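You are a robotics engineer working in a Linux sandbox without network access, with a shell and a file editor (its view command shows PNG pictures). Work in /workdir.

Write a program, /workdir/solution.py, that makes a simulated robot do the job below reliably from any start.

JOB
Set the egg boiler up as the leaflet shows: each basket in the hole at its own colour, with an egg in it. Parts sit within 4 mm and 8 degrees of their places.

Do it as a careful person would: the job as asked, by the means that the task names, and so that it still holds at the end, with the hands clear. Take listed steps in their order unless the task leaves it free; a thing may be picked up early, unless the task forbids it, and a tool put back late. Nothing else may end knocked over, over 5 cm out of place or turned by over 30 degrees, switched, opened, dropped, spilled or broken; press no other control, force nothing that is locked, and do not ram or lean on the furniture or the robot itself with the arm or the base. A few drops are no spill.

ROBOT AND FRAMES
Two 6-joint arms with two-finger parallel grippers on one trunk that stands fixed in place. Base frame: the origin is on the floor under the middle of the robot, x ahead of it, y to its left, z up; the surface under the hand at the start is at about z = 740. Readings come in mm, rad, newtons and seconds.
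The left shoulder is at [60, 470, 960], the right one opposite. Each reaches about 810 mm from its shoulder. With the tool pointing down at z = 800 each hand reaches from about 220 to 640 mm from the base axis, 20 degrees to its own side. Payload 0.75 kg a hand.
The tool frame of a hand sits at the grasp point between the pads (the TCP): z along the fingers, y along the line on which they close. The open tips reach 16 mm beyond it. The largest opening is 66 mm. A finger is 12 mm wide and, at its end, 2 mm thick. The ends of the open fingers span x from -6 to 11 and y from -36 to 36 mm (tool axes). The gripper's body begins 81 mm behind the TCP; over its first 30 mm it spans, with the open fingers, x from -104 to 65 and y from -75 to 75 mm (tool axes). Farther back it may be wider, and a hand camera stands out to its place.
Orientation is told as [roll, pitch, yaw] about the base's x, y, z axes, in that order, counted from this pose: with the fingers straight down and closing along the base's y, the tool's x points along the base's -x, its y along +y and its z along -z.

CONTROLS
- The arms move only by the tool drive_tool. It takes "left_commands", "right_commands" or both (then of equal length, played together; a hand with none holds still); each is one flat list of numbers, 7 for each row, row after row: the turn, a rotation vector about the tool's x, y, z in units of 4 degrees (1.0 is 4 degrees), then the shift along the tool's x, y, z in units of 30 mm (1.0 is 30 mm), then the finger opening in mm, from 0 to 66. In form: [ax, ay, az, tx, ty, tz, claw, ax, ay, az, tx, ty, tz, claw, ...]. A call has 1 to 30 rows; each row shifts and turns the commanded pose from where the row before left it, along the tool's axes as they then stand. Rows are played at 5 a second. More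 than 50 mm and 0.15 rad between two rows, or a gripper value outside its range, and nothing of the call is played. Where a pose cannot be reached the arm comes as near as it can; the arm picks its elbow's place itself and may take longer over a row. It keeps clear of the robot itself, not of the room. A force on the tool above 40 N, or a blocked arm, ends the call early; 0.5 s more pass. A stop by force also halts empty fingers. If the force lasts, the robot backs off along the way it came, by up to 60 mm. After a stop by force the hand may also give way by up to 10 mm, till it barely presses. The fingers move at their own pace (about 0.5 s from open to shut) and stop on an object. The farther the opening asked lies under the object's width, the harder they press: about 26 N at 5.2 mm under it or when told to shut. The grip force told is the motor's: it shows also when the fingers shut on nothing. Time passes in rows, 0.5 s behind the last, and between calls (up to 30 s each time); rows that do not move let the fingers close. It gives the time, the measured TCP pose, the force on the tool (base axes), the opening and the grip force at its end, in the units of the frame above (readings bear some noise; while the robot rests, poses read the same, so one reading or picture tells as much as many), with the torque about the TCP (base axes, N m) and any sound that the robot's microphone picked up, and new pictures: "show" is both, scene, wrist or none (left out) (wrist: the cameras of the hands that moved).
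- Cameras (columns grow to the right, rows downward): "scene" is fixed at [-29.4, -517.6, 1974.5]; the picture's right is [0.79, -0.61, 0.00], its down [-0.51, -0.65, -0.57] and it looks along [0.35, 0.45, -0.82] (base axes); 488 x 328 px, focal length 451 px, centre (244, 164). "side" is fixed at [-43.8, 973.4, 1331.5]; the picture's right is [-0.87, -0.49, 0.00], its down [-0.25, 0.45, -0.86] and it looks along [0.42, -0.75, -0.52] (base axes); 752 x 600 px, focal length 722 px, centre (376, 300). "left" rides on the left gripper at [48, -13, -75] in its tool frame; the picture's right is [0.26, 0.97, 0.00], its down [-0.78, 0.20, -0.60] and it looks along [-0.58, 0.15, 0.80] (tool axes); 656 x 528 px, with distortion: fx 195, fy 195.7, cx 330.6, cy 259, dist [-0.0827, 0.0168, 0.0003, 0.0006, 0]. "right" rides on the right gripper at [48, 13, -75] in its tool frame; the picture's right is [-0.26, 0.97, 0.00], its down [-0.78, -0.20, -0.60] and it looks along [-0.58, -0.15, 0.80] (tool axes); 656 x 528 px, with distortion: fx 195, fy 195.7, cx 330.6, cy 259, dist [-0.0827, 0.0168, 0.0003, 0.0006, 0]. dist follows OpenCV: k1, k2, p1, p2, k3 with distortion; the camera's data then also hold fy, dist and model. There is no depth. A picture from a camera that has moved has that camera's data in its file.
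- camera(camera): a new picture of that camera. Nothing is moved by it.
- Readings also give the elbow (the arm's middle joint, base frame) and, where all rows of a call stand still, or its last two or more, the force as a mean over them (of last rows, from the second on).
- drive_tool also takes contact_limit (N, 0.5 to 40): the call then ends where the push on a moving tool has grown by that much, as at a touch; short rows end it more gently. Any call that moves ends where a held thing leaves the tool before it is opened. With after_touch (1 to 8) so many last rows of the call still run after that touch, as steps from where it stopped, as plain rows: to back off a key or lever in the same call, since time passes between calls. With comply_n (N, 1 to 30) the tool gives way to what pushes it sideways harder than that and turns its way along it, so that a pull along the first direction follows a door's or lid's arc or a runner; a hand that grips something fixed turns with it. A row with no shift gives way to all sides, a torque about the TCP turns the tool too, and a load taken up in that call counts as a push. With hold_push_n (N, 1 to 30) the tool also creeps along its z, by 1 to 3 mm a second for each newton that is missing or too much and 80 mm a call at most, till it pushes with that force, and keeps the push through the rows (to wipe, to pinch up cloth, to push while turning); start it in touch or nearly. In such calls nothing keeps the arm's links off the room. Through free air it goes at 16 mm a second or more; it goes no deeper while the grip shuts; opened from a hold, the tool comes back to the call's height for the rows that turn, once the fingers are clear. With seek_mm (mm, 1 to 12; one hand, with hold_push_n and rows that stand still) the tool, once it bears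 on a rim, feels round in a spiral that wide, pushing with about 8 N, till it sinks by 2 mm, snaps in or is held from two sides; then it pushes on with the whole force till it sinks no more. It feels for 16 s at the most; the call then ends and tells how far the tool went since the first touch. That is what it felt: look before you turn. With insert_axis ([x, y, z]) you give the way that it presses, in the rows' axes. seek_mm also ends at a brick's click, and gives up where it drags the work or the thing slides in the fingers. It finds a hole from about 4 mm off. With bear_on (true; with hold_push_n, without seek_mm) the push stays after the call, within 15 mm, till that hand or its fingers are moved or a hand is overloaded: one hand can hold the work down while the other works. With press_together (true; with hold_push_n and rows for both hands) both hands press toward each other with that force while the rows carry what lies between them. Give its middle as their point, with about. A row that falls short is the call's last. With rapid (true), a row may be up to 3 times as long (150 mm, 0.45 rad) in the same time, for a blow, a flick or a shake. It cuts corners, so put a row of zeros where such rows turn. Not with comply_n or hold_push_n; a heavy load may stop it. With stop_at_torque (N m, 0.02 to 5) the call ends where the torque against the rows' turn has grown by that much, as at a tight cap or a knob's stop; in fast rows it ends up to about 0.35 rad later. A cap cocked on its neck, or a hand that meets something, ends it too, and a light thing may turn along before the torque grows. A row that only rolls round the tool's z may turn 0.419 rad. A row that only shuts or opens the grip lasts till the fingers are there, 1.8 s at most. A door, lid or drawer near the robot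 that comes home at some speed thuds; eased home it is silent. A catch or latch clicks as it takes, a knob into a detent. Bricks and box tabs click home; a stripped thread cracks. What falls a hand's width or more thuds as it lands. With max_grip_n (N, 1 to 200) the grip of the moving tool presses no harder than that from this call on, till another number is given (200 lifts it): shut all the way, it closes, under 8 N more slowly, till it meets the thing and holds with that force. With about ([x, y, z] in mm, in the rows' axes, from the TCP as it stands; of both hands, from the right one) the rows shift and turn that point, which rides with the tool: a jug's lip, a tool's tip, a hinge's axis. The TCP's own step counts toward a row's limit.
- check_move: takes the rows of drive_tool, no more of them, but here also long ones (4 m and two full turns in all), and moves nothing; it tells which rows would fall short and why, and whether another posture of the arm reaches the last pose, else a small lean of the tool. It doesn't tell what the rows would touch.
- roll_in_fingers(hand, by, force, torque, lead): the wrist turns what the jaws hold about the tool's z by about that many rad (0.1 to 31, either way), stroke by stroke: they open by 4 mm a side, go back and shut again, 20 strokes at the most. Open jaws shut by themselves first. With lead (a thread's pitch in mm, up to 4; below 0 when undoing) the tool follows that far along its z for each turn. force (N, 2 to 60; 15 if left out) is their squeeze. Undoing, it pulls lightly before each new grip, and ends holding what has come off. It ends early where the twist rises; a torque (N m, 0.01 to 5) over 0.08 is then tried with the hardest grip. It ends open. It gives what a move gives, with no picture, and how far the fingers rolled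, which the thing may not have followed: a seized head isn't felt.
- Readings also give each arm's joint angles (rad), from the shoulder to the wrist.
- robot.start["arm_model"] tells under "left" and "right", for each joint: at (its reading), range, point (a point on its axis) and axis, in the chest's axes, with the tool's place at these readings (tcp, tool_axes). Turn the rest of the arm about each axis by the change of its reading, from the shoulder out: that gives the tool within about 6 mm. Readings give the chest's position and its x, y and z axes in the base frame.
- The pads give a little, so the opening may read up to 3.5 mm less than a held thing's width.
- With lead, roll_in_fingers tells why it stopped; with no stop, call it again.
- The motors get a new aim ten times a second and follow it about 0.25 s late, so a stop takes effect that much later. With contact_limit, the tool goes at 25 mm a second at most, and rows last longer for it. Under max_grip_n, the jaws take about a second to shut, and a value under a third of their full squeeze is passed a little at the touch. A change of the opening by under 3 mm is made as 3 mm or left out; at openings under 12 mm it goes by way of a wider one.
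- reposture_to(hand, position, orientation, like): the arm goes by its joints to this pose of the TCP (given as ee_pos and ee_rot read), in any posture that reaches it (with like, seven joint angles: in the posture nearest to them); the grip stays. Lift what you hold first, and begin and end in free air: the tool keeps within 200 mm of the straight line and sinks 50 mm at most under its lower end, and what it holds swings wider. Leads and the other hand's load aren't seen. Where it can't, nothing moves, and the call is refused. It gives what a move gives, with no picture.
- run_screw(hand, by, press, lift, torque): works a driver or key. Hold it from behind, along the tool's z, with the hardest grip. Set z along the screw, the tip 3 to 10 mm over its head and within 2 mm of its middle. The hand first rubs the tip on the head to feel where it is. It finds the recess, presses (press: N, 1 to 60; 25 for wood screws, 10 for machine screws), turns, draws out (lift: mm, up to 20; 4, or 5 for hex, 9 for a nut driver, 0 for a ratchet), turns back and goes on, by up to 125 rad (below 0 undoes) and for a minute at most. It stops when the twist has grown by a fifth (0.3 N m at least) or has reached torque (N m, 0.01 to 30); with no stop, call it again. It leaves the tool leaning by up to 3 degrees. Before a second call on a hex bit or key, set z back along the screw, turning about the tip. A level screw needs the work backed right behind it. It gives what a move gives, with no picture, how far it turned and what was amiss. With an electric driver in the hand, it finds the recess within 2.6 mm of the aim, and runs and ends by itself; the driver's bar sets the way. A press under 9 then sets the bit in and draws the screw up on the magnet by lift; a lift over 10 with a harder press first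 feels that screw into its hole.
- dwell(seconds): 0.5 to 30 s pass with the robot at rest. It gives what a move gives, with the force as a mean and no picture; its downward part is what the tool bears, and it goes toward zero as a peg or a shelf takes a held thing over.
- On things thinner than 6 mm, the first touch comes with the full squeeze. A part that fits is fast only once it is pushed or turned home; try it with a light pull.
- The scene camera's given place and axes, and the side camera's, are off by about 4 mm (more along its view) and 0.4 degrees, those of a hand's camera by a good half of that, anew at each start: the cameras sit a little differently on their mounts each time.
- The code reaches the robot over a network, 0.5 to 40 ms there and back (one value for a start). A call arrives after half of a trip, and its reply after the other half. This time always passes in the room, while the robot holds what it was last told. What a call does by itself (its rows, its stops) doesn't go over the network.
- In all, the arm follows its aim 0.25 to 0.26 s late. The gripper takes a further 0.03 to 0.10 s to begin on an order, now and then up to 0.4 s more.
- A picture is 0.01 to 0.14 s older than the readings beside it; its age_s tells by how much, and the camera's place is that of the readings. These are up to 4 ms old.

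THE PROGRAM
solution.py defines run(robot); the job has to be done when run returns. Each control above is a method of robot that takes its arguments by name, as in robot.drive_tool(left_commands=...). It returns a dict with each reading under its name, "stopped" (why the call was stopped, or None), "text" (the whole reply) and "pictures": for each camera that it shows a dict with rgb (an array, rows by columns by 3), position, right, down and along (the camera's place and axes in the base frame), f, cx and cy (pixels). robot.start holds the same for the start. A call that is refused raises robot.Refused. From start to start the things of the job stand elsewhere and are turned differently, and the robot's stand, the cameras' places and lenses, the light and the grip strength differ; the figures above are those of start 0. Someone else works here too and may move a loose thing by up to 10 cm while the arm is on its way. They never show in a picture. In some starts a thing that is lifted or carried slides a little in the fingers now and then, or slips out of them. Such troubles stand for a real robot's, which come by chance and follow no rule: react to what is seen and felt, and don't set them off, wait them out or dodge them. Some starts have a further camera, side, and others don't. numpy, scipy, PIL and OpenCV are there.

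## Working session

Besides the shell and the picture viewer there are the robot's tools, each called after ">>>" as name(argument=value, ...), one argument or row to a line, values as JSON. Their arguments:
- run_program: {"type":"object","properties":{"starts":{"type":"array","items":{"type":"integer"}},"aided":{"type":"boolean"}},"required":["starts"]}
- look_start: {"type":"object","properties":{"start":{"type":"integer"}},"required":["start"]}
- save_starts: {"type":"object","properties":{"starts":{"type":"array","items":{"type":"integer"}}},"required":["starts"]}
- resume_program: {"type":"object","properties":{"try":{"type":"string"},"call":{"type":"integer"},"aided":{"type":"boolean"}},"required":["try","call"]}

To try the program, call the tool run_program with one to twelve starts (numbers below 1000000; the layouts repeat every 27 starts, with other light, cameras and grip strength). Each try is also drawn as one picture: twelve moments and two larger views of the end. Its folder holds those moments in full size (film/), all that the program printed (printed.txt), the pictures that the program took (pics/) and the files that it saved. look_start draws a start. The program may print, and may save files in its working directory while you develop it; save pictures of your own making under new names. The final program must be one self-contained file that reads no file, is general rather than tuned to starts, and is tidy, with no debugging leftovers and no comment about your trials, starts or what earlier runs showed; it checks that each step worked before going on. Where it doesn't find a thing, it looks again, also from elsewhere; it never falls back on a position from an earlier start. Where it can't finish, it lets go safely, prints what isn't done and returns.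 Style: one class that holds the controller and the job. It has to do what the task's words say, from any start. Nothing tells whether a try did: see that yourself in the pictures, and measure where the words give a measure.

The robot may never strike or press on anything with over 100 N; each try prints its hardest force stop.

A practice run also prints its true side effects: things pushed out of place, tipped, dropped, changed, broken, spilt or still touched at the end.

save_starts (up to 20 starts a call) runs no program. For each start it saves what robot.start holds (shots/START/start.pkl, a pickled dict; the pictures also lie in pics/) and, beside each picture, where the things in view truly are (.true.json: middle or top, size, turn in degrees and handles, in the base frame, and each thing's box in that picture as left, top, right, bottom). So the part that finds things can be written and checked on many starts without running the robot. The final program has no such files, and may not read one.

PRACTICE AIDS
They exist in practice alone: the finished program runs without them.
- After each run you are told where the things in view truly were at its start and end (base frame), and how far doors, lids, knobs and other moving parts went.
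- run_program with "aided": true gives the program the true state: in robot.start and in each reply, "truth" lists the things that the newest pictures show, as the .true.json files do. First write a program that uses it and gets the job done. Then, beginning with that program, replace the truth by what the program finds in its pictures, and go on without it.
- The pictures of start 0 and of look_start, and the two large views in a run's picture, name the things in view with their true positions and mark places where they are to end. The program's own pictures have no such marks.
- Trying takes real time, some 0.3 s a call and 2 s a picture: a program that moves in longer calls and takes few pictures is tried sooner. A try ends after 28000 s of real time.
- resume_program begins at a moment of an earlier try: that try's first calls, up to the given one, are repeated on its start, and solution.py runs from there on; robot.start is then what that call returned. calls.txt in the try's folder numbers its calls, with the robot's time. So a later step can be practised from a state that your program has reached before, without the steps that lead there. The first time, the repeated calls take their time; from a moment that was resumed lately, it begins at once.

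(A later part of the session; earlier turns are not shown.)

>>> run_program(
  starts=[201,202,203,204,205,206,207,208,209,210,220,225],
  aided=false,
)

```text
start 201: the program ran to its end; ended at 1170 s after 908 calls; force stops 0; side effects: none; picture: runs/025_start201/film.png
truly, at the start (base frame, mm): egg boiler middle [548.0, 162.0, 774.0], turned -103.0 degrees; water pan middle [641.0, 494.0, 775.0], turned 12.0 degrees; basket rack middle [347.0, 446.0, 786.0], turned -94.0 degrees; egg basket middle [365.0, 15.0, 791.0], turned -107.0 degrees; egg basket middle [394.0, -148.0, 791.0], turned -89.0 degrees; egg basket middle [364.0, 283.0, 791.0], turned -74.0 degrees; egg basket middle [345.0, -231.0, 791.0], turned -87.0 degrees; egg basket middle [330.0, 136.0, 791.0], turned 35.0 degrees; egg basket middle [391.0, -74.0, 791.0], turned -84.0 degrees; brown egg middle [462.0, -36.0, 768.0], turned 83.0 degrees; brown egg middle [517.0, -140.0, 772.0], turned -90.0 degrees; brown egg middle [467.0, -238.0, 768.0], turned -155.0 degrees; brown egg middle [654.0, -104.0, 768.0], turned 176.0 degrees; brown egg middle [583.0, -140.0, 772.0], turned -90.0 degrees; brown egg middle [545.0, -286.0, 768.0], turned -152.0 degrees; egg flat middle [550.0, -140.0, 749.0], turned -90.0 degrees
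truly, at the end (base frame, mm): egg boiler middle [548.0, 162.0, 774.0], turned -103.0 degrees; water pan middle [550.0, 164.0, 795.0], turned 77.0 degrees; basket rack middle [549.0, 163.0, 810.0], turned -103.0 degrees; egg basket middle [600.0, 215.0, 815.0], turned -102.0 degrees; egg basket middle [586.0, 153.0, 815.0], turned -105.0 degrees; egg basket middle [572.0, 92.0, 815.0], turned -102.0 degrees; egg basket middle [524.0, 233.0, 815.0], turned 78.0 degrees; egg basket middle [510.0, 171.0, 815.0], turned 78.0 degrees; egg basket middle [498.0, 109.0, 815.0], turned 78.0 degrees; brown egg middle [596.0, 215.0, 796.0], turned 141.0 degrees; brown egg middle [568.0, 93.0, 796.0], turned -23.0 degrees; brown egg middle [502.0, 109.0, 796.0], turned -141.0 degrees; brown egg middle [581.0, 154.0, 796.0], turned 11.0 degrees; brown egg middle [528.0, 233.0, 796.0], turned 121.0 degrees; brown egg middle [515.0, 169.0, 796.0], turned 80.0 degrees
Setback: rack does not show as expected

start 202: the program ran to its end; ended at 922 s after 811 calls; force stops 0; side effects: none; picture: runs/025_start202/film.png
truly, at the start (base frame, mm): egg boiler middle [535.0, 208.0, 774.0], turned 173.0 degrees; water pan middle [533.0, 497.0, 775.0], turned 90.0 degrees; basket rack middle [359.0, 555.0, 786.0], turned -86.0 degrees; egg basket middle [327.0, 129.0, 791.0], turned 127.0 degrees; egg basket middle [352.0, -36.0, 791.0], turned -98.0 degrees; egg basket middle [379.0, 377.0, 791.0], turned -106.0 degrees; egg basket middle [332.0, -118.0, 791.0], turned -76.0 degrees; egg basket middle [332.0, 214.0, 791.0], turned -88.0 degrees; egg basket middle [413.0, 46.0, 791.0], turned -86.0 degrees; brown egg middle [503.0, 20.0, 772.0], turned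 -86.0 degrees; brown egg middle [507.0, -46.0, 772.0], turned -86.0 degrees; brown egg middle [434.0, -132.0, 768.0], turned -140.0 degrees; brown egg middle [569.0, 24.0, 772.0], turned -86.0 degrees; brown egg middle [670.0, -73.0, 768.0], turned 82.0 degrees; brown egg middle [619.0, -173.0, 768.0], turned 14.0 degrees; paddle wheel middle [381.0, -755.0, 760.0], turned -90.0 degrees
truly, at the end (base frame, mm): egg boiler middle [535.0, 208.0, 774.0], turned 173.0 degrees; water pan middle [537.0, 208.0, 795.0], turned -6.0 degrees; basket rack middle [535.0, 208.0, 810.0], turned 173.0 degrees; egg basket middle [592.0, 162.0, 815.0], turned 173.0 degrees; egg basket middle [530.0, 171.0, 815.0], turned 173.0 degrees; egg basket middle [468.0, 177.0, 815.0], turned 174.0 degrees; egg basket middle [602.0, 240.0, 815.0], turned -6.0 degrees; egg basket middle [541.0, 246.0, 815.0], turned -7.0 degrees; egg basket middle [478.0, 253.0, 815.0], turned -7.0 degrees; brown egg middle [594.0, 166.0, 796.0], turned -106.0 degrees; brown egg middle [602.0, 236.0, 796.0], turned -6.0 degrees; brown egg middle [477.0, 249.0, 796.0], turned 113.0 degrees; brown egg middle [467.0, 181.0, 796.0], turned -180.0 degrees; brown egg middle [530.0, 175.0, 796.0], turned 157.0 degrees; brown egg middle [540.0, 241.0, 796.0], turned 177.0 degrees

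start 203: the program ran to its end; ended at 986 s after 771 calls; force stops 0; side effects: none; picture: runs/025_start203/film.png
truly, at the start (base frame, mm): egg boiler middle [478.0, 307.0, 774.0], turned -90.0 degrees; water pan middle [579.0, 658.0, 775.0], turned 85.0 degrees; basket rack middle [336.0, 576.0, 786.0], turned -78.0 degrees; egg basket middle [298.0, 136.0, 791.0], turned -143.0 degrees; egg basket middle [335.0, -19.0, 791.0], turned -60.0 degrees; egg basket middle [297.0, 386.0, 791.0], turned -116.0 degrees; egg basket middle [324.0, -146.0, 791.0], turned 113.0 degrees; egg basket middle [294.0, 252.0, 791.0], turned 13.0 degrees; egg basket middle [377.0, 107.0, 791.0], turned 0.0 degrees; brown egg middle [467.0, 76.0, 772.0], turned -90.0 degrees; brown egg middle [467.0, 10.0, 772.0], turned -90.0 degrees; brown egg middle [500.0, -173.0, 768.0], turned -45.0 degrees; brown egg middle [600.0, 83.0, 768.0], turned 103.0 degrees; brown egg middle [533.0, 10.0, 772.0], turned -90.0 degrees; brown egg middle [637.0, -31.0, 768.0], turned 38.0 degrees; egg flat middle [500.0, 10.0, 749.0], turned -90.0 degrees
truly, at the end (base frame, mm): egg boiler middle [478.0, 307.0, 774.0], turned -90.0 degrees; water pan middle [479.0, 306.0, 795.0], turned 90.0 degrees; basket rack middle [479.0, 307.0, 810.0], turned -90.0 degrees; egg basket middle [517.0, 369.0, 815.0], turned -90.0 degrees; egg basket middle [517.0, 307.0, 815.0], turned -90.0 degrees; egg basket middle [518.0, 243.0, 815.0], turned -91.0 degrees; egg basket middle [440.0, 371.0, 815.0], turned 91.0 degrees; egg basket middle [439.0, 307.0, 815.0], turned 90.0 degrees; egg basket middle [440.0, 245.0, 815.0], turned 92.0 degrees; brown egg middle [513.0, 368.0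, 796.0], turned -40.0 degrees; brown egg middle [513.0, 243.0, 796.0], turned -61.0 degrees; brown egg middle [444.0, 307.0, 796.0], turned -60.0 degrees; brown egg middle [444.0, 245.0, 796.0], turned -20.0 degrees; brown egg middle [445.0, 370.0, 796.0], turned 77.0 degrees; brown egg middle [513.0, 307.0, 796.0], turned -129.0 degrees
Setback: egg 1 does not show as expected

start 204: the program ran to its end; ended at 1470 s after 1155 calls; force stops 2, the hardest at 40 N; side effects: none; picture: runs/025_start204/film.png
truly, at the start (base frame, mm): egg boiler middle [543.0, 157.0, 774.0], turned -87.0 degrees; water pan middle [725.0, 475.0, 775.0], turned 22.0 degrees; basket rack middle [404.0, 488.0, 786.0], turned -73.0 degrees; egg basket middle [347.0, 13.0, 791.0], turned 177.0 degrees; egg basket middle [386.0, -164.0, 791.0], turned -135.0 degrees; egg basket middle [326.0, 314.0, 791.0], turned 146.0 degrees; egg basket middle [379.0, -299.0, 791.0], turned 31.0 degrees; egg basket middle [328.0, 144.0, 791.0], turned -13.0 degrees; egg basket middle [378.0, -71.0, 791.0], turned -106.0 degrees; brown egg middle [472.0, -81.0, 768.0], turned 6.0 degrees; brown egg middle [517.0, -140.0, 772.0], turned -90.0 degrees; brown egg middle [495.0, -282.0, 768.0], turned 32.0 degrees; brown egg middle [544.0, 0.0, 761.0], turned 7.0 degrees; brown egg middle [670.0, -151.0, 768.0], turned -112.0 degrees; brown egg middle [690.0, -277.0, 768.0], turned -10.0 degrees; egg flat middle [550.0, -140.0, 749.0], turned -90.0 degrees
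truly, at the end (base frame, mm): egg boiler middle [543.0, 157.0, 774.0], turned -87.0 degrees; water pan middle [543.0, 157.0, 795.0], turned 94.0 degrees; basket rack middle [542.0, 156.0, 810.0], turned 94.0 degrees; egg basket middle [577.0, 221.0, 815.0], turned -87.0 degrees; egg basket middle [581.0, 159.0, 815.0], turned -85.0 degrees; egg basket middle [586.0, 95.0, 815.0], turned -90.0 degrees; egg basket middle [500.0, 217.0, 815.0], turned 93.0 degrees; egg basket middle [504.0, 154.0, 815.0], turned 93.0 degrees; egg basket middle [509.0, 90.0, 815.0], turned 94.0 degrees; brown egg middle [510.0, 154.0, 796.0], turned 31.0 degrees; brown egg middle [581.0, 94.0, 796.0], turned 126.0 degrees; brown egg middle [505.0, 218.0, 796.0], turned -44.0 degrees; brown egg middle [572.0, 220.0, 796.0], turned 172.0 degrees; brown egg middle [514.0, 91.0, 796.0], turned -13.0 degrees; brown egg middle [576.0, 159.0, 796.0], turned -173.0 degrees
Setback: stopped in row 4 (left hand): the force on the tool passed its limit at 40 N (the readings are from after the stop); the commanded pose is now the measured one
Setback: stopped in row 8 (left hand): the arm was blocked; the commanded pose is now the measured one
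Setback: stopped in row 7 (left hand): the force on the tool passed its limit at 40 N (the readings are from after the stop); the commanded pose is now the measured one
Setback: it does not go in
Setback: the place has changed
Setback: stopped in row 4 (left hand): the held thing left the tool; the commanded pose is now the measured one

start 205: the program ran to its end; ended at 1087 s after 887 calls; force stops 0; side effects: none; picture: runs/025_start205/film.png
truly, at the start (base frame, mm): egg boiler middle [512.0, 271.0, 774.0], turned -2.0 degrees; water pan middle [596.0, 540.0, 775.0], turned -87.0 degrees; basket rack middle [394.0, 543.0, 786.0], turned -122.0 degrees; egg basket middle [324.0, 165.0, 791.0], turned -106.0 degrees; egg basket middle [320.0, 63.0, 791.0], turned -4.0 degrees; egg basket middle [329.0, 360.0, 791.0], turned 21.0 degrees; egg basket middle [418.0, -208.0, 791.0], turned 107.0 degrees; egg basket middle [319.0, 249.0, 791.0], turned -88.0 degrees; egg basket middle [409.0, 106.0, 791.0], turned 173.0 degrees; brown egg middle [488.0, 116.0, 761.0], turned -177.0 degrees; brown egg middle [510.0, -33.0, 772.0], turned -88.0 degrees; brown egg middle [512.0, -99.0, 772.0], turned -88.0 degrees; brown egg middle [652.0, 115.0, 768.0], turned 18.0 degrees; brown egg middle [576.0, -32.0, 772.0], turned -88.0 degrees; brown egg middle [680.0, -90.0, 768.0], turned 61.0 degrees; egg flat middle [543.0, -32.0, 749.0], turned -88.0 degrees
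truly, at the end (base frame, mm): egg boiler middle [512.0, 271.0, 774.0], turned -2.0 degrees; water pan middle [513.0, 272.0, 795.0], turned 179.0 degrees; basket rack middle [512.0, 271.0, 810.0], turned 179.0 degrees; egg basket middle [450.0, 312.0, 815.0], turned 0.0 degrees; egg basket middle [513.0, 310.0, 815.0], turned -2.0 degrees; egg basket middle [576.0, 309.0, 815.0], turned -1.0 degrees; egg basket middle [448.0, 234.0, 815.0], turned 178.0 degrees; egg basket middle [511.0, 232.0, 815.0], turned 178.0 degrees; egg basket middle [574.0, 230.0, 815.0], turned 178.0 degrees; brown egg middle [512.0, 237.0, 796.0], turned 25.0 degrees; brown egg middle [451.0, 307.0, 796.0], turned 74.0 degrees; brown egg middle [574.0, 236.0, 796.0], turned -11.0 degrees; brown egg middle [576.0, 303.0, 796.0], turned 123.0 degrees; brown egg middle [448.0, 238.0, 796.0], turned -160.0 degrees; brown egg middle [514.0, 305.0, 796.0], turned 147.0 degrees
Setback: egg 5 does not show as expected

start 206: the program ran to its end; ended at 890 s after 766 calls; force stops 0; side effects: none; picture: runs/025_start206/film.png
truly, at the start (base frame, mm): egg boiler middle [536.0, 342.0, 774.0], turned -84.0 degrees; water pan middle [588.0, 617.0, 775.0], turned -102.0 degrees; basket rack middle [382.0, 682.0, 786.0], turned -102.0 degrees; egg basket middle [358.0, 267.0, 791.0], turned -90.0 degrees; egg basket middle [400.0, 67.0, 791.0], turned 87.0 degrees; egg basket middle [367.0, 483.0, 791.0], turned -113.0 degrees; egg basket middle [408.0, -173.0, 791.0], turned -119.0 degrees; egg basket middle [322.0, 387.0, 791.0], turned -17.0 degrees; egg basket middle [330.0, 172.0, 791.0], turned 30.0 degrees; brown egg middle [512.0, 132.0, 772.0], turned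 -93.0 degrees; brown egg middle [509.0, 66.0, 772.0], turned -93.0 degrees; brown egg middle [396.0, -36.0, 768.0], turned 113.0 degrees; brown egg middle [682.0, 157.0, 768.0], turned 171.0 degrees; brown egg middle [701.0, 85.0, 768.0], turned 86.0 degrees; brown egg middle [642.0, -115.0, 768.0], turned 56.0 degrees; egg flat middle [542.0, 65.0, 749.0], turned -93.0 degrees
truly, at the end (base frame, mm): egg boiler middle [536.0, 342.0, 774.0], turned -84.0 degrees; water pan middle [535.0, 340.0, 795.0], turned -84.0 degrees; basket rack middle [535.0, 342.0, 810.0], turned -84.0 degrees; egg basket middle [567.0, 409.0, 815.0], turned -84.0 degrees; egg basket middle [574.0, 347.0, 815.0], turned -84.0 degrees; egg basket middle [581.0, 283.0, 815.0], turned -85.0 degrees; egg basket middle [489.0, 401.0, 815.0], turned 96.0 degrees; egg basket middle [498.0, 338.0, 815.0], turned 96.0 degrees; egg basket middle [504.0, 275.0, 815.0], turned 96.0 degrees; brown egg middle [562.0, 408.0, 796.0], turned -44.0 degrees; brown egg middle [577.0, 283.0, 796.0], turned -55.0 degrees; brown egg middle [494.0, 401.0, 796.0], turned -21.0 degrees; brown egg middle [509.0, 276.0, 796.0], turned 147.0 degrees; brown egg middle [569.0, 346.0, 796.0], turned 130.0 degrees; brown egg middle [503.0, 338.0, 796.0], turned -64.0 degrees; paddle wheel middle [380.0, -655.0, 760.0], turned -90.0 degrees
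Setback: stopped in row 4 (left hand): the held thing left the tool; the commanded pose is now the measured one

start 207: the program ran to its end; ended at 1276 s after 1091 calls; force stops 0; side effects: none; picture: runs/025_start207/film.png
truly, at the start (base frame, mm): egg boiler middle [543.0, 300.0, 774.0], turned -95.0 degrees; water pan middle [644.0, 637.0, 775.0], turned -90.0 degrees; basket rack middle [373.0, 647.0, 786.0], turned 86.0 degrees; egg basket middle [357.0, 182.0, 791.0], turned -110.0 degrees; egg basket middle [355.0, 1.0, 791.0], turned 111.0 degrees; egg basket middle [329.0, 449.0, 791.0], turned 43.0 degrees; egg basket middle [398.0, -177.0, 791.0], turned 42.0 degrees; egg basket middle [326.0, 335.0, 791.0], turned -61.0 degrees; egg basket middle [368.0, 94.0, 791.0], turned -77.0 degrees; brown egg middle [442.0, 95.0, 761.0], turned 62.0 degrees; brown egg middle [430.0, -12.0, 761.0], turned 86.0 degrees; brown egg middle [442.0, -127.0, 761.0], turned 99.0 degrees; brown egg middle [615.0, 119.0, 768.0], turned 10.0 degrees; brown egg middle [579.0, -23.0, 772.0], turned -89.0 degrees; brown egg middle [664.0, -49.0, 768.0], turned 20.0 degrees; egg flat middle [546.0, -24.0, 749.0], turned -89.0 degrees
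truly, at the end (base frame, mm): egg boiler middle [543.0, 300.0, 774.0], turned -95.0 degrees; water pan middle [544.0, 299.0, 795.0], turned -96.0 degrees; basket rack middle [543.0, 298.0, 810.0], turned 84.0 degrees; egg basket middle [588.0, 357.0, 815.0], turned -96.0 degrees; egg basket middle [581.0, 295.0, 815.0], turned -96.0 degrees; egg basket middle [576.0, 232.0, 815.0], turned -97.0 degrees; egg basket middle [511.0, 365.0, 815.0], turned 84.0 degrees; egg basket middle [505.0, 302.0, 815.0], turned 85.0 degrees; egg basket middle [499.0, 240.0, 815.0], turned 85.0 degrees; brown egg middle [583.0, 357.0, 796.0], turned -92.0 degrees; brown egg middle [572.0, 232.0, 796.0], turned 152.0 degrees; brown egg middle [504.0, 240.0, 796.0], turned -50.0 degrees; brown egg middle [516.0, 365.0, 796.0], turned 118.0 degrees; brown egg middle [576.0, 295.0, 796.0], turned 75.0 degrees; brown egg middle [509.0, 301.0, 796.0], turned -76.0 degrees

start 208: the program ran to its end; ended at 983 s after 815 calls; force stops 0; side effects: none; picture: runs/025_start208/film.png
truly, at the start (base frame, mm): egg boiler middle [480.0, 135.0, 774.0], turned -98.0 degrees; water pan middle [579.0, 496.0, 775.0], turned 41.0 degrees; basket rack middle [347.0, 455.0, 786.0], turned 104.0 degrees; egg basket middle [295.0, 28.0, 791.0], turned 78.0 degrees; egg basket middle [299.0, -131.0, 791.0], turned -84.0 degrees; egg basket middle [309.0, 239.0, 791.0], turned 152.0 degrees; egg basket middle [340.0, -275.0, 791.0], turned -98.0 degrees; egg basket middle [298.0, 151.0, 791.0], turned 76.0 degrees; egg basket middle [316.0, -53.0, 791.0], turned -97.0 degrees; brown egg middle [452.0, -68.0, 772.0], turned -101.0 degrees; brown egg middle [440.0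, -132.0, 772.0], turned -101.0 degrees; brown egg middle [462.0, -293.0, 768.0], turned 127.0 degrees; brown egg middle [562.0, -77.0, 768.0], turned 110.0 degrees; brown egg middle [504.0, -145.0, 772.0], turned -101.0 degrees; brown egg middle [668.0, -174.0, 768.0], turned 149.0 degrees; egg flat middle [472.0, -139.0, 749.0], turned -101.0 degrees
truly, at the end (base frame, mm): egg boiler middle [480.0, 135.0, 774.0], turned -98.0 degrees; water pan middle [480.0, 135.0, 795.0], turned 83.0 degrees; basket rack middle [480.0, 136.0, 810.0], turned -98.0 degrees; egg basket middle [526.0, 192.0, 815.0], turned -98.0 degrees; egg basket middle [518.0, 130.0, 815.0], turned -99.0 degrees; egg basket middle [509.0, 67.0, 815.0], turned -99.0 degrees; egg basket middle [449.0, 203.0, 815.0], turned 82.0 degrees; egg basket middle [442.0, 140.0, 815.0], turned 83.0 degrees; egg basket middle [433.0, 79.0, 815.0], turned 82.0 degrees; brown egg middle [522.0, 192.0, 796.0], turned -34.0 degrees; brown egg middle [506.0, 68.0, 796.0], turned -75.0 degrees; brown egg middle [513.0, 131.0, 796.0], turned -98.0 degrees; brown egg middle [453.0, 203.0, 796.0], turned -47.0 degrees; brown egg middle [438.0, 77.0, 796.0], turned -138.0 degrees; brown egg middle [447.0, 139.0, 796.0], turned 126.0 degrees

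start 209: the program ran to its end; ended at 1021 s after 842 calls; force stops 0; side effects: none; picture: runs/025_start209/film.png
truly, at the start (base frame, mm): egg boiler middle [481.0, 216.0, 774.0], turned -94.0 degrees; water pan middle [613.0, 529.0, 775.0], turned 175.0 degrees; basket rack middle [336.0, 523.0, 786.0], turned -111.0 degrees; egg basket middle [286.0, 86.0, 791.0], turned -83.0 degrees; egg basket middle [348.0, -81.0, 791.0], turned -133.0 degrees; egg basket middle [311.0, 355.0, 791.0], turned 101.0 degrees; egg basket middle [351.0, -223.0, 791.0], turned -129.0 degrees; egg basket middle [291.0, 223.0, 791.0], turned 0.0 degrees; egg basket middle [374.0, 20.0, 791.0], turned -93.0 degrees; brown egg middle [464.0, -15.0, 772.0], turned -88.0 degrees; brown egg middle [466.0, -81.0, 772.0], turned -88.0 degrees; brown egg middle [469.0, -146.0, 772.0], turned -88.0 degrees; brown egg middle [530.0, -12.0, 772.0], turned -88.0 degrees; brown egg middle [679.0, -109.0, 768.0], turned 96.0 degrees; brown egg middle [442.0, -251.0, 768.0], turned 83.0 degrees; egg flat middle [499.0, -79.0, 749.0], turned -88.0 degrees
truly, at the end (base frame, mm): egg boiler middle [481.0, 216.0, 774.0], turned -94.0 degrees; water pan middle [481.0, 216.0, 795.0], turned 85.0 degrees; basket rack middle [481.0, 216.0, 810.0], turned -94.0 degrees; egg basket middle [524.0, 277.0, 815.0], turned -94.0 degrees; egg basket middle [520.0, 213.0, 815.0], turned -94.0 degrees; egg basket middle [516.0, 149.0, 815.0], turned -95.0 degrees; egg basket middle [448.0, 281.0, 815.0], turned 86.0 degrees; egg basket middle [443.0, 218.0, 815.0], turned 86.0 degrees; egg basket middle [438.0, 156.0, 815.0], turned 86.0 degrees; brown egg middle [518.0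, 278.0, 796.0], turned -31.0 degrees; brown egg middle [452.0, 281.0, 796.0], turned -135.0 degrees; brown egg middle [443.0, 156.0, 796.0], turned -95.0 degrees; brown egg middle [512.0, 150.0, 796.0], turned -14.0 degrees; brown egg middle [448.0, 217.0, 796.0], turned -91.0 degrees; brown egg middle [515.0, 214.0, 796.0], turned 52.0 degrees
Setback: stopped in row 5 (left hand): the held thing left the tool; the commanded pose is now the measured one

start 210: the program ran to its end; ended at 1104 s after 852 calls; force stops 0; side effects: none; picture: runs/025_start210/film.png
truly, at the start (base frame, mm): egg boiler middle [475.0, 67.0, 774.0], turned -93.0 degrees; water pan middle [561.0, 480.0, 775.0], turned 121.0 degrees; basket rack middle [325.0, 391.0, 786.0], turned -93.0 degrees; egg basket middle [277.0, 1.0, 791.0], turned 4.0 degrees; egg basket middle [358.0, -248.0, 791.0], turned -64.0 degrees; egg basket middle [302.0, 164.0, 791.0], turned 93.0 degrees; egg basket middle [406.0, -386.0, 791.0], turned 93.0 degrees; egg basket middle [293.0, 83.0, 791.0], turned -104.0 degrees; egg basket middle [328.0, -139.0, 791.0], turned -58.0 degrees; brown egg middle [454.0, -127.0, 772.0], turned -90.0 degrees; brown egg middle [454.0, -193.0, 772.0], turned -90.0 degrees; brown egg middle [454.0, -259.0, 772.0], turned -90.0 degrees; brown egg middle [520.0, -128.0, 772.0], turned -90.0 degrees; brown egg middle [602.0, -216.0, 768.0], turned 157.0 degrees; brown egg middle [558.0, -401.0, 768.0], turned -171.0 degrees; egg flat middle [487.0, -193.0, 749.0], turned -90.0 degrees
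truly, at the end (base frame, mm): egg boiler middle [475.0, 67.0, 774.0], turned -93.0 degrees; water pan middle [476.0, 66.0, 795.0], turned 88.0 degrees; basket rack middle [476.0, 67.0, 810.0], turned 87.0 degrees; egg basket middle [518.0, 127.0, 815.0], turned -94.0 degrees; egg basket middle [514.0, 64.0, 815.0], turned -94.0 degrees; egg basket middle [511.0, 1.0, 815.0], turned -93.0 degrees; egg basket middle [441.0, 132.0, 815.0], turned 88.0 degrees; egg basket middle [437.0, 70.0, 815.0], turned 89.0 degrees; egg basket middle [433.0, 6.0, 815.0], turned 86.0 degrees; brown egg middle [513.0, 127.0, 796.0], turned 151.0 degrees; brown egg middle [445.0, 132.0, 796.0], turned -74.0 degrees; brown egg middle [438.0, 6.0, 796.0], turned 7.0 degrees; brown egg middle [507.0, 1.0, 796.0], turned 83.0 degrees; brown egg middle [509.0, 65.0, 796.0], turned -129.0 degrees; brown egg middle [441.0, 70.0, 796.0], turned 103.0 degrees
Setback: it does not go in
Setback: the place has changed

start 220: the program ran to its end; ended at 1242 s after 977 calls; force stops 0; side effects: none; picture: runs/025_start220/film.png
truly, at the start (base frame, mm): egg boiler middle [524.0, 39.0, 774.0], turned 4.0 degrees; water pan middle [689.0, 402.0, 775.0], turned 132.0 degrees; basket rack middle [383.0, 307.0, 786.0], turned 67.0 degrees; egg basket middle [318.0, -91.0, 791.0], turned -96.0 degrees; egg basket middle [426.0, -274.0, 791.0], turned 171.0 degrees; egg basket middle [319.0, 126.0, 791.0], turned -85.0 degrees; egg basket middle [312.0, -285.0, 791.0], turned -23.0 degrees; egg basket middle [329.0, 43.0, 791.0], turned -137.0 degrees; egg basket middle [413.0, -145.0, 791.0], turned 17.0 degrees; brown egg middle [517.0, -174.0, 772.0], turned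 -90.0 degrees; brown egg middle [517.0, -240.0, 772.0], turned -90.0 degrees; brown egg middle [582.0, -401.0, 768.0], turned -140.0 degrees; brown egg middle [652.0, -149.0, 768.0], turned -107.0 degrees; brown egg middle [712.0, -250.0, 768.0], turned 5.0 degrees; brown egg middle [659.0, -358.0, 768.0], turned -111.0 degrees; egg flat middle [550.0, -240.0, 749.0], turned -90.0 degrees
truly, at the end (base frame, mm): egg boiler middle [524.0, 39.0, 774.0], turned 4.0 degrees; water pan middle [525.0, 41.0, 795.0], turned 4.0 degrees; basket rack middle [524.0, 40.0, 810.0], turned 4.0 degrees; egg basket middle [459.0, 73.0, 815.0], turned 5.0 degrees; egg basket middle [520.0, 78.0, 815.0], turned 4.0 degrees; egg basket middle [585.0, 82.0, 815.0], turned 1.0 degrees; egg basket middle [464.0, -4.0, 815.0], turned -176.0 degrees; egg basket middle [527.0, 0.0, 815.0], turned -179.0 degrees; egg basket middle [590.0, 5.0, 815.0], turned -178.0 degrees; brown egg middle [459.0, 69.0, 796.0], turned 87.0 degrees; brown egg middle [585.0, 78.0, 796.0], turned 4.0 degrees; brown egg middle [521.0, 75.0, 796.0], turned -160.0 degrees; brown egg middle [464.0, 1.0, 796.0], turned -45.0 degrees; brown egg middle [591.0, 10.0, 796.0], turned 168.0 degrees; brown egg middle [526.0, 6.0, 796.0], turned -101.0 degrees

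start 225: the program ran to its end; ended at 1223 s after 934 calls; force stops 0; side effects: none; picture: runs/025_start225/film.png
truly, at the start (base frame, mm): egg boiler middle [533.0, 59.0, 774.0], turned -76.0 degrees; water pan middle [635.0, 421.0, 775.0], turned 103.0 degrees; basket rack middle [390.0, 449.0, 786.0], turned -116.0 degrees; egg basket middle [330.0, -54.0, 791.0], turned -92.0 degrees; egg basket middle [335.0, -242.0, 791.0], turned 169.0 degrees; egg basket middle [311.0, 156.0, 791.0], turned -74.0 degrees; egg basket middle [369.0, -335.0, 791.0], turned -103.0 degrees; egg basket middle [344.0, 79.0, 791.0], turned -180.0 degrees; egg basket middle [416.0, -155.0, 791.0], turned -155.0 degrees; brown egg middle [516.0, -176.0, 772.0], turned -92.0 degrees; brown egg middle [513.0, -242.0, 772.0], turned -92.0 degrees; brown egg middle [552.0, -412.0, 768.0], turned -117.0 degrees; brown egg middle [690.0, -197.0, 768.0], turned 159.0 degrees; brown egg middle [579.0, -245.0, 772.0], turned -92.0 degrees; brown egg middle [700.0, -280.0, 768.0], turned 169.0 degrees; egg flat middle [546.0, -243.0, 749.0], turned -92.0 degrees
truly, at the end (base frame, mm): egg boiler middle [533.0, 59.0, 774.0], turned -76.0 degrees; water pan middle [533.0, 59.0, 795.0], turned 104.0 degrees; basket rack middle [533.0, 58.0, 810.0], turned 104.0 degrees; egg basket middle [555.0, 128.0, 815.0], turned -75.0 degrees; egg basket middle [570.0, 67.0, 815.0], turned -78.0 degrees; egg basket middle [585.0, 6.0, 815.0], turned -78.0 degrees; egg basket middle [480.0, 110.0, 815.0], turned 103.0 degrees; egg basket middle [495.0, 48.0, 815.0], turned 105.0 degrees; egg basket middle [511.0, -12.0, 815.0], turned 103.0 degrees; brown egg middle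 [551.0, 126.0, 796.0], turned -174.0 degrees; brown egg middle [580.0, 6.0, 796.0], turned 3.0 degrees; brown egg middle [500.0, 50.0, 796.0], turned -8.0 degrees; brown egg middle [515.0, -11.0, 796.0], turned 142.0 degrees; brown egg middle [484.0, 111.0, 796.0], turned -61.0 degrees; brown egg middle [565.0, 67.0, 796.0], turned 27.0 degrees
Setback: pan does not show as expected
Setback: it does not go in
Setback: it does not go in
Setback: it does not go in
```

```bash
cd /workdir && cmp solution.py old/solution_v9_clean.py && echo same && wc -l solution.py && ls runs | tail -30 && ls runs/025_start201 && cat dev/meas.py
```

```text
same
1725 solution.py
023_start179
023_start180
023_start183
023_start186
023_start187
023_start188
024_start189
024_start190
024_start191
024_start192
024_start193
024_start194
024_start195
024_start196
024_start197
024_start198
024_start199
024_start200
025_start201
025_start202
025_start203
025_start204
025_start205
025_start206
025_start207
025_start208
025_start209
025_start210
025_start220
025_start225
calls.txt
film
film.png
pics
printed.txt
solution.py
import numpy as np,sys
# line: start; boiler x y yaw; pan; rack; 6 baskets (x y yaw); eggs (x y)
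S=[(-1,1),(0,1),(1,1),(-1,-1),(0,-1),(1,-1)]
for l in sys.stdin:
    p=[np.array(x.split(),float) for x in l.split(';')];b=p[1];a=np.radians(b[2]);R=np.array([[np.cos(a),np.sin(a)],[-np.sin(a),np.cos(a)]])
    loc=lambda q:R@(q[:2]-b[:2]);d=lambda y,m:abs((y+m/2)%m-m/2)
    bk=[(np.linalg.norm(loc(q)-np.multiply(s,(63,39))),d(q[2]-b[2]-180*(s[1]<0),360)) for q,s in zip(p[4:10],S)]
    eg=[min(np.linalg.norm(loc(q)-np.multiply(s,(63,34))) for q in p[10:]) for s in S]
    print(int(p[0][0]),'pan %.1f/%d rack %.1f/%d baskets %.1f/%d eggs %.1f'%(np.linalg.norm(loc(p[2])),d(p[2][2]-b[2],180),np.linalg.norm(loc(p[3])),d(p[3][2]-b[2],180),*np.max(bk,0),max(eg)))
```

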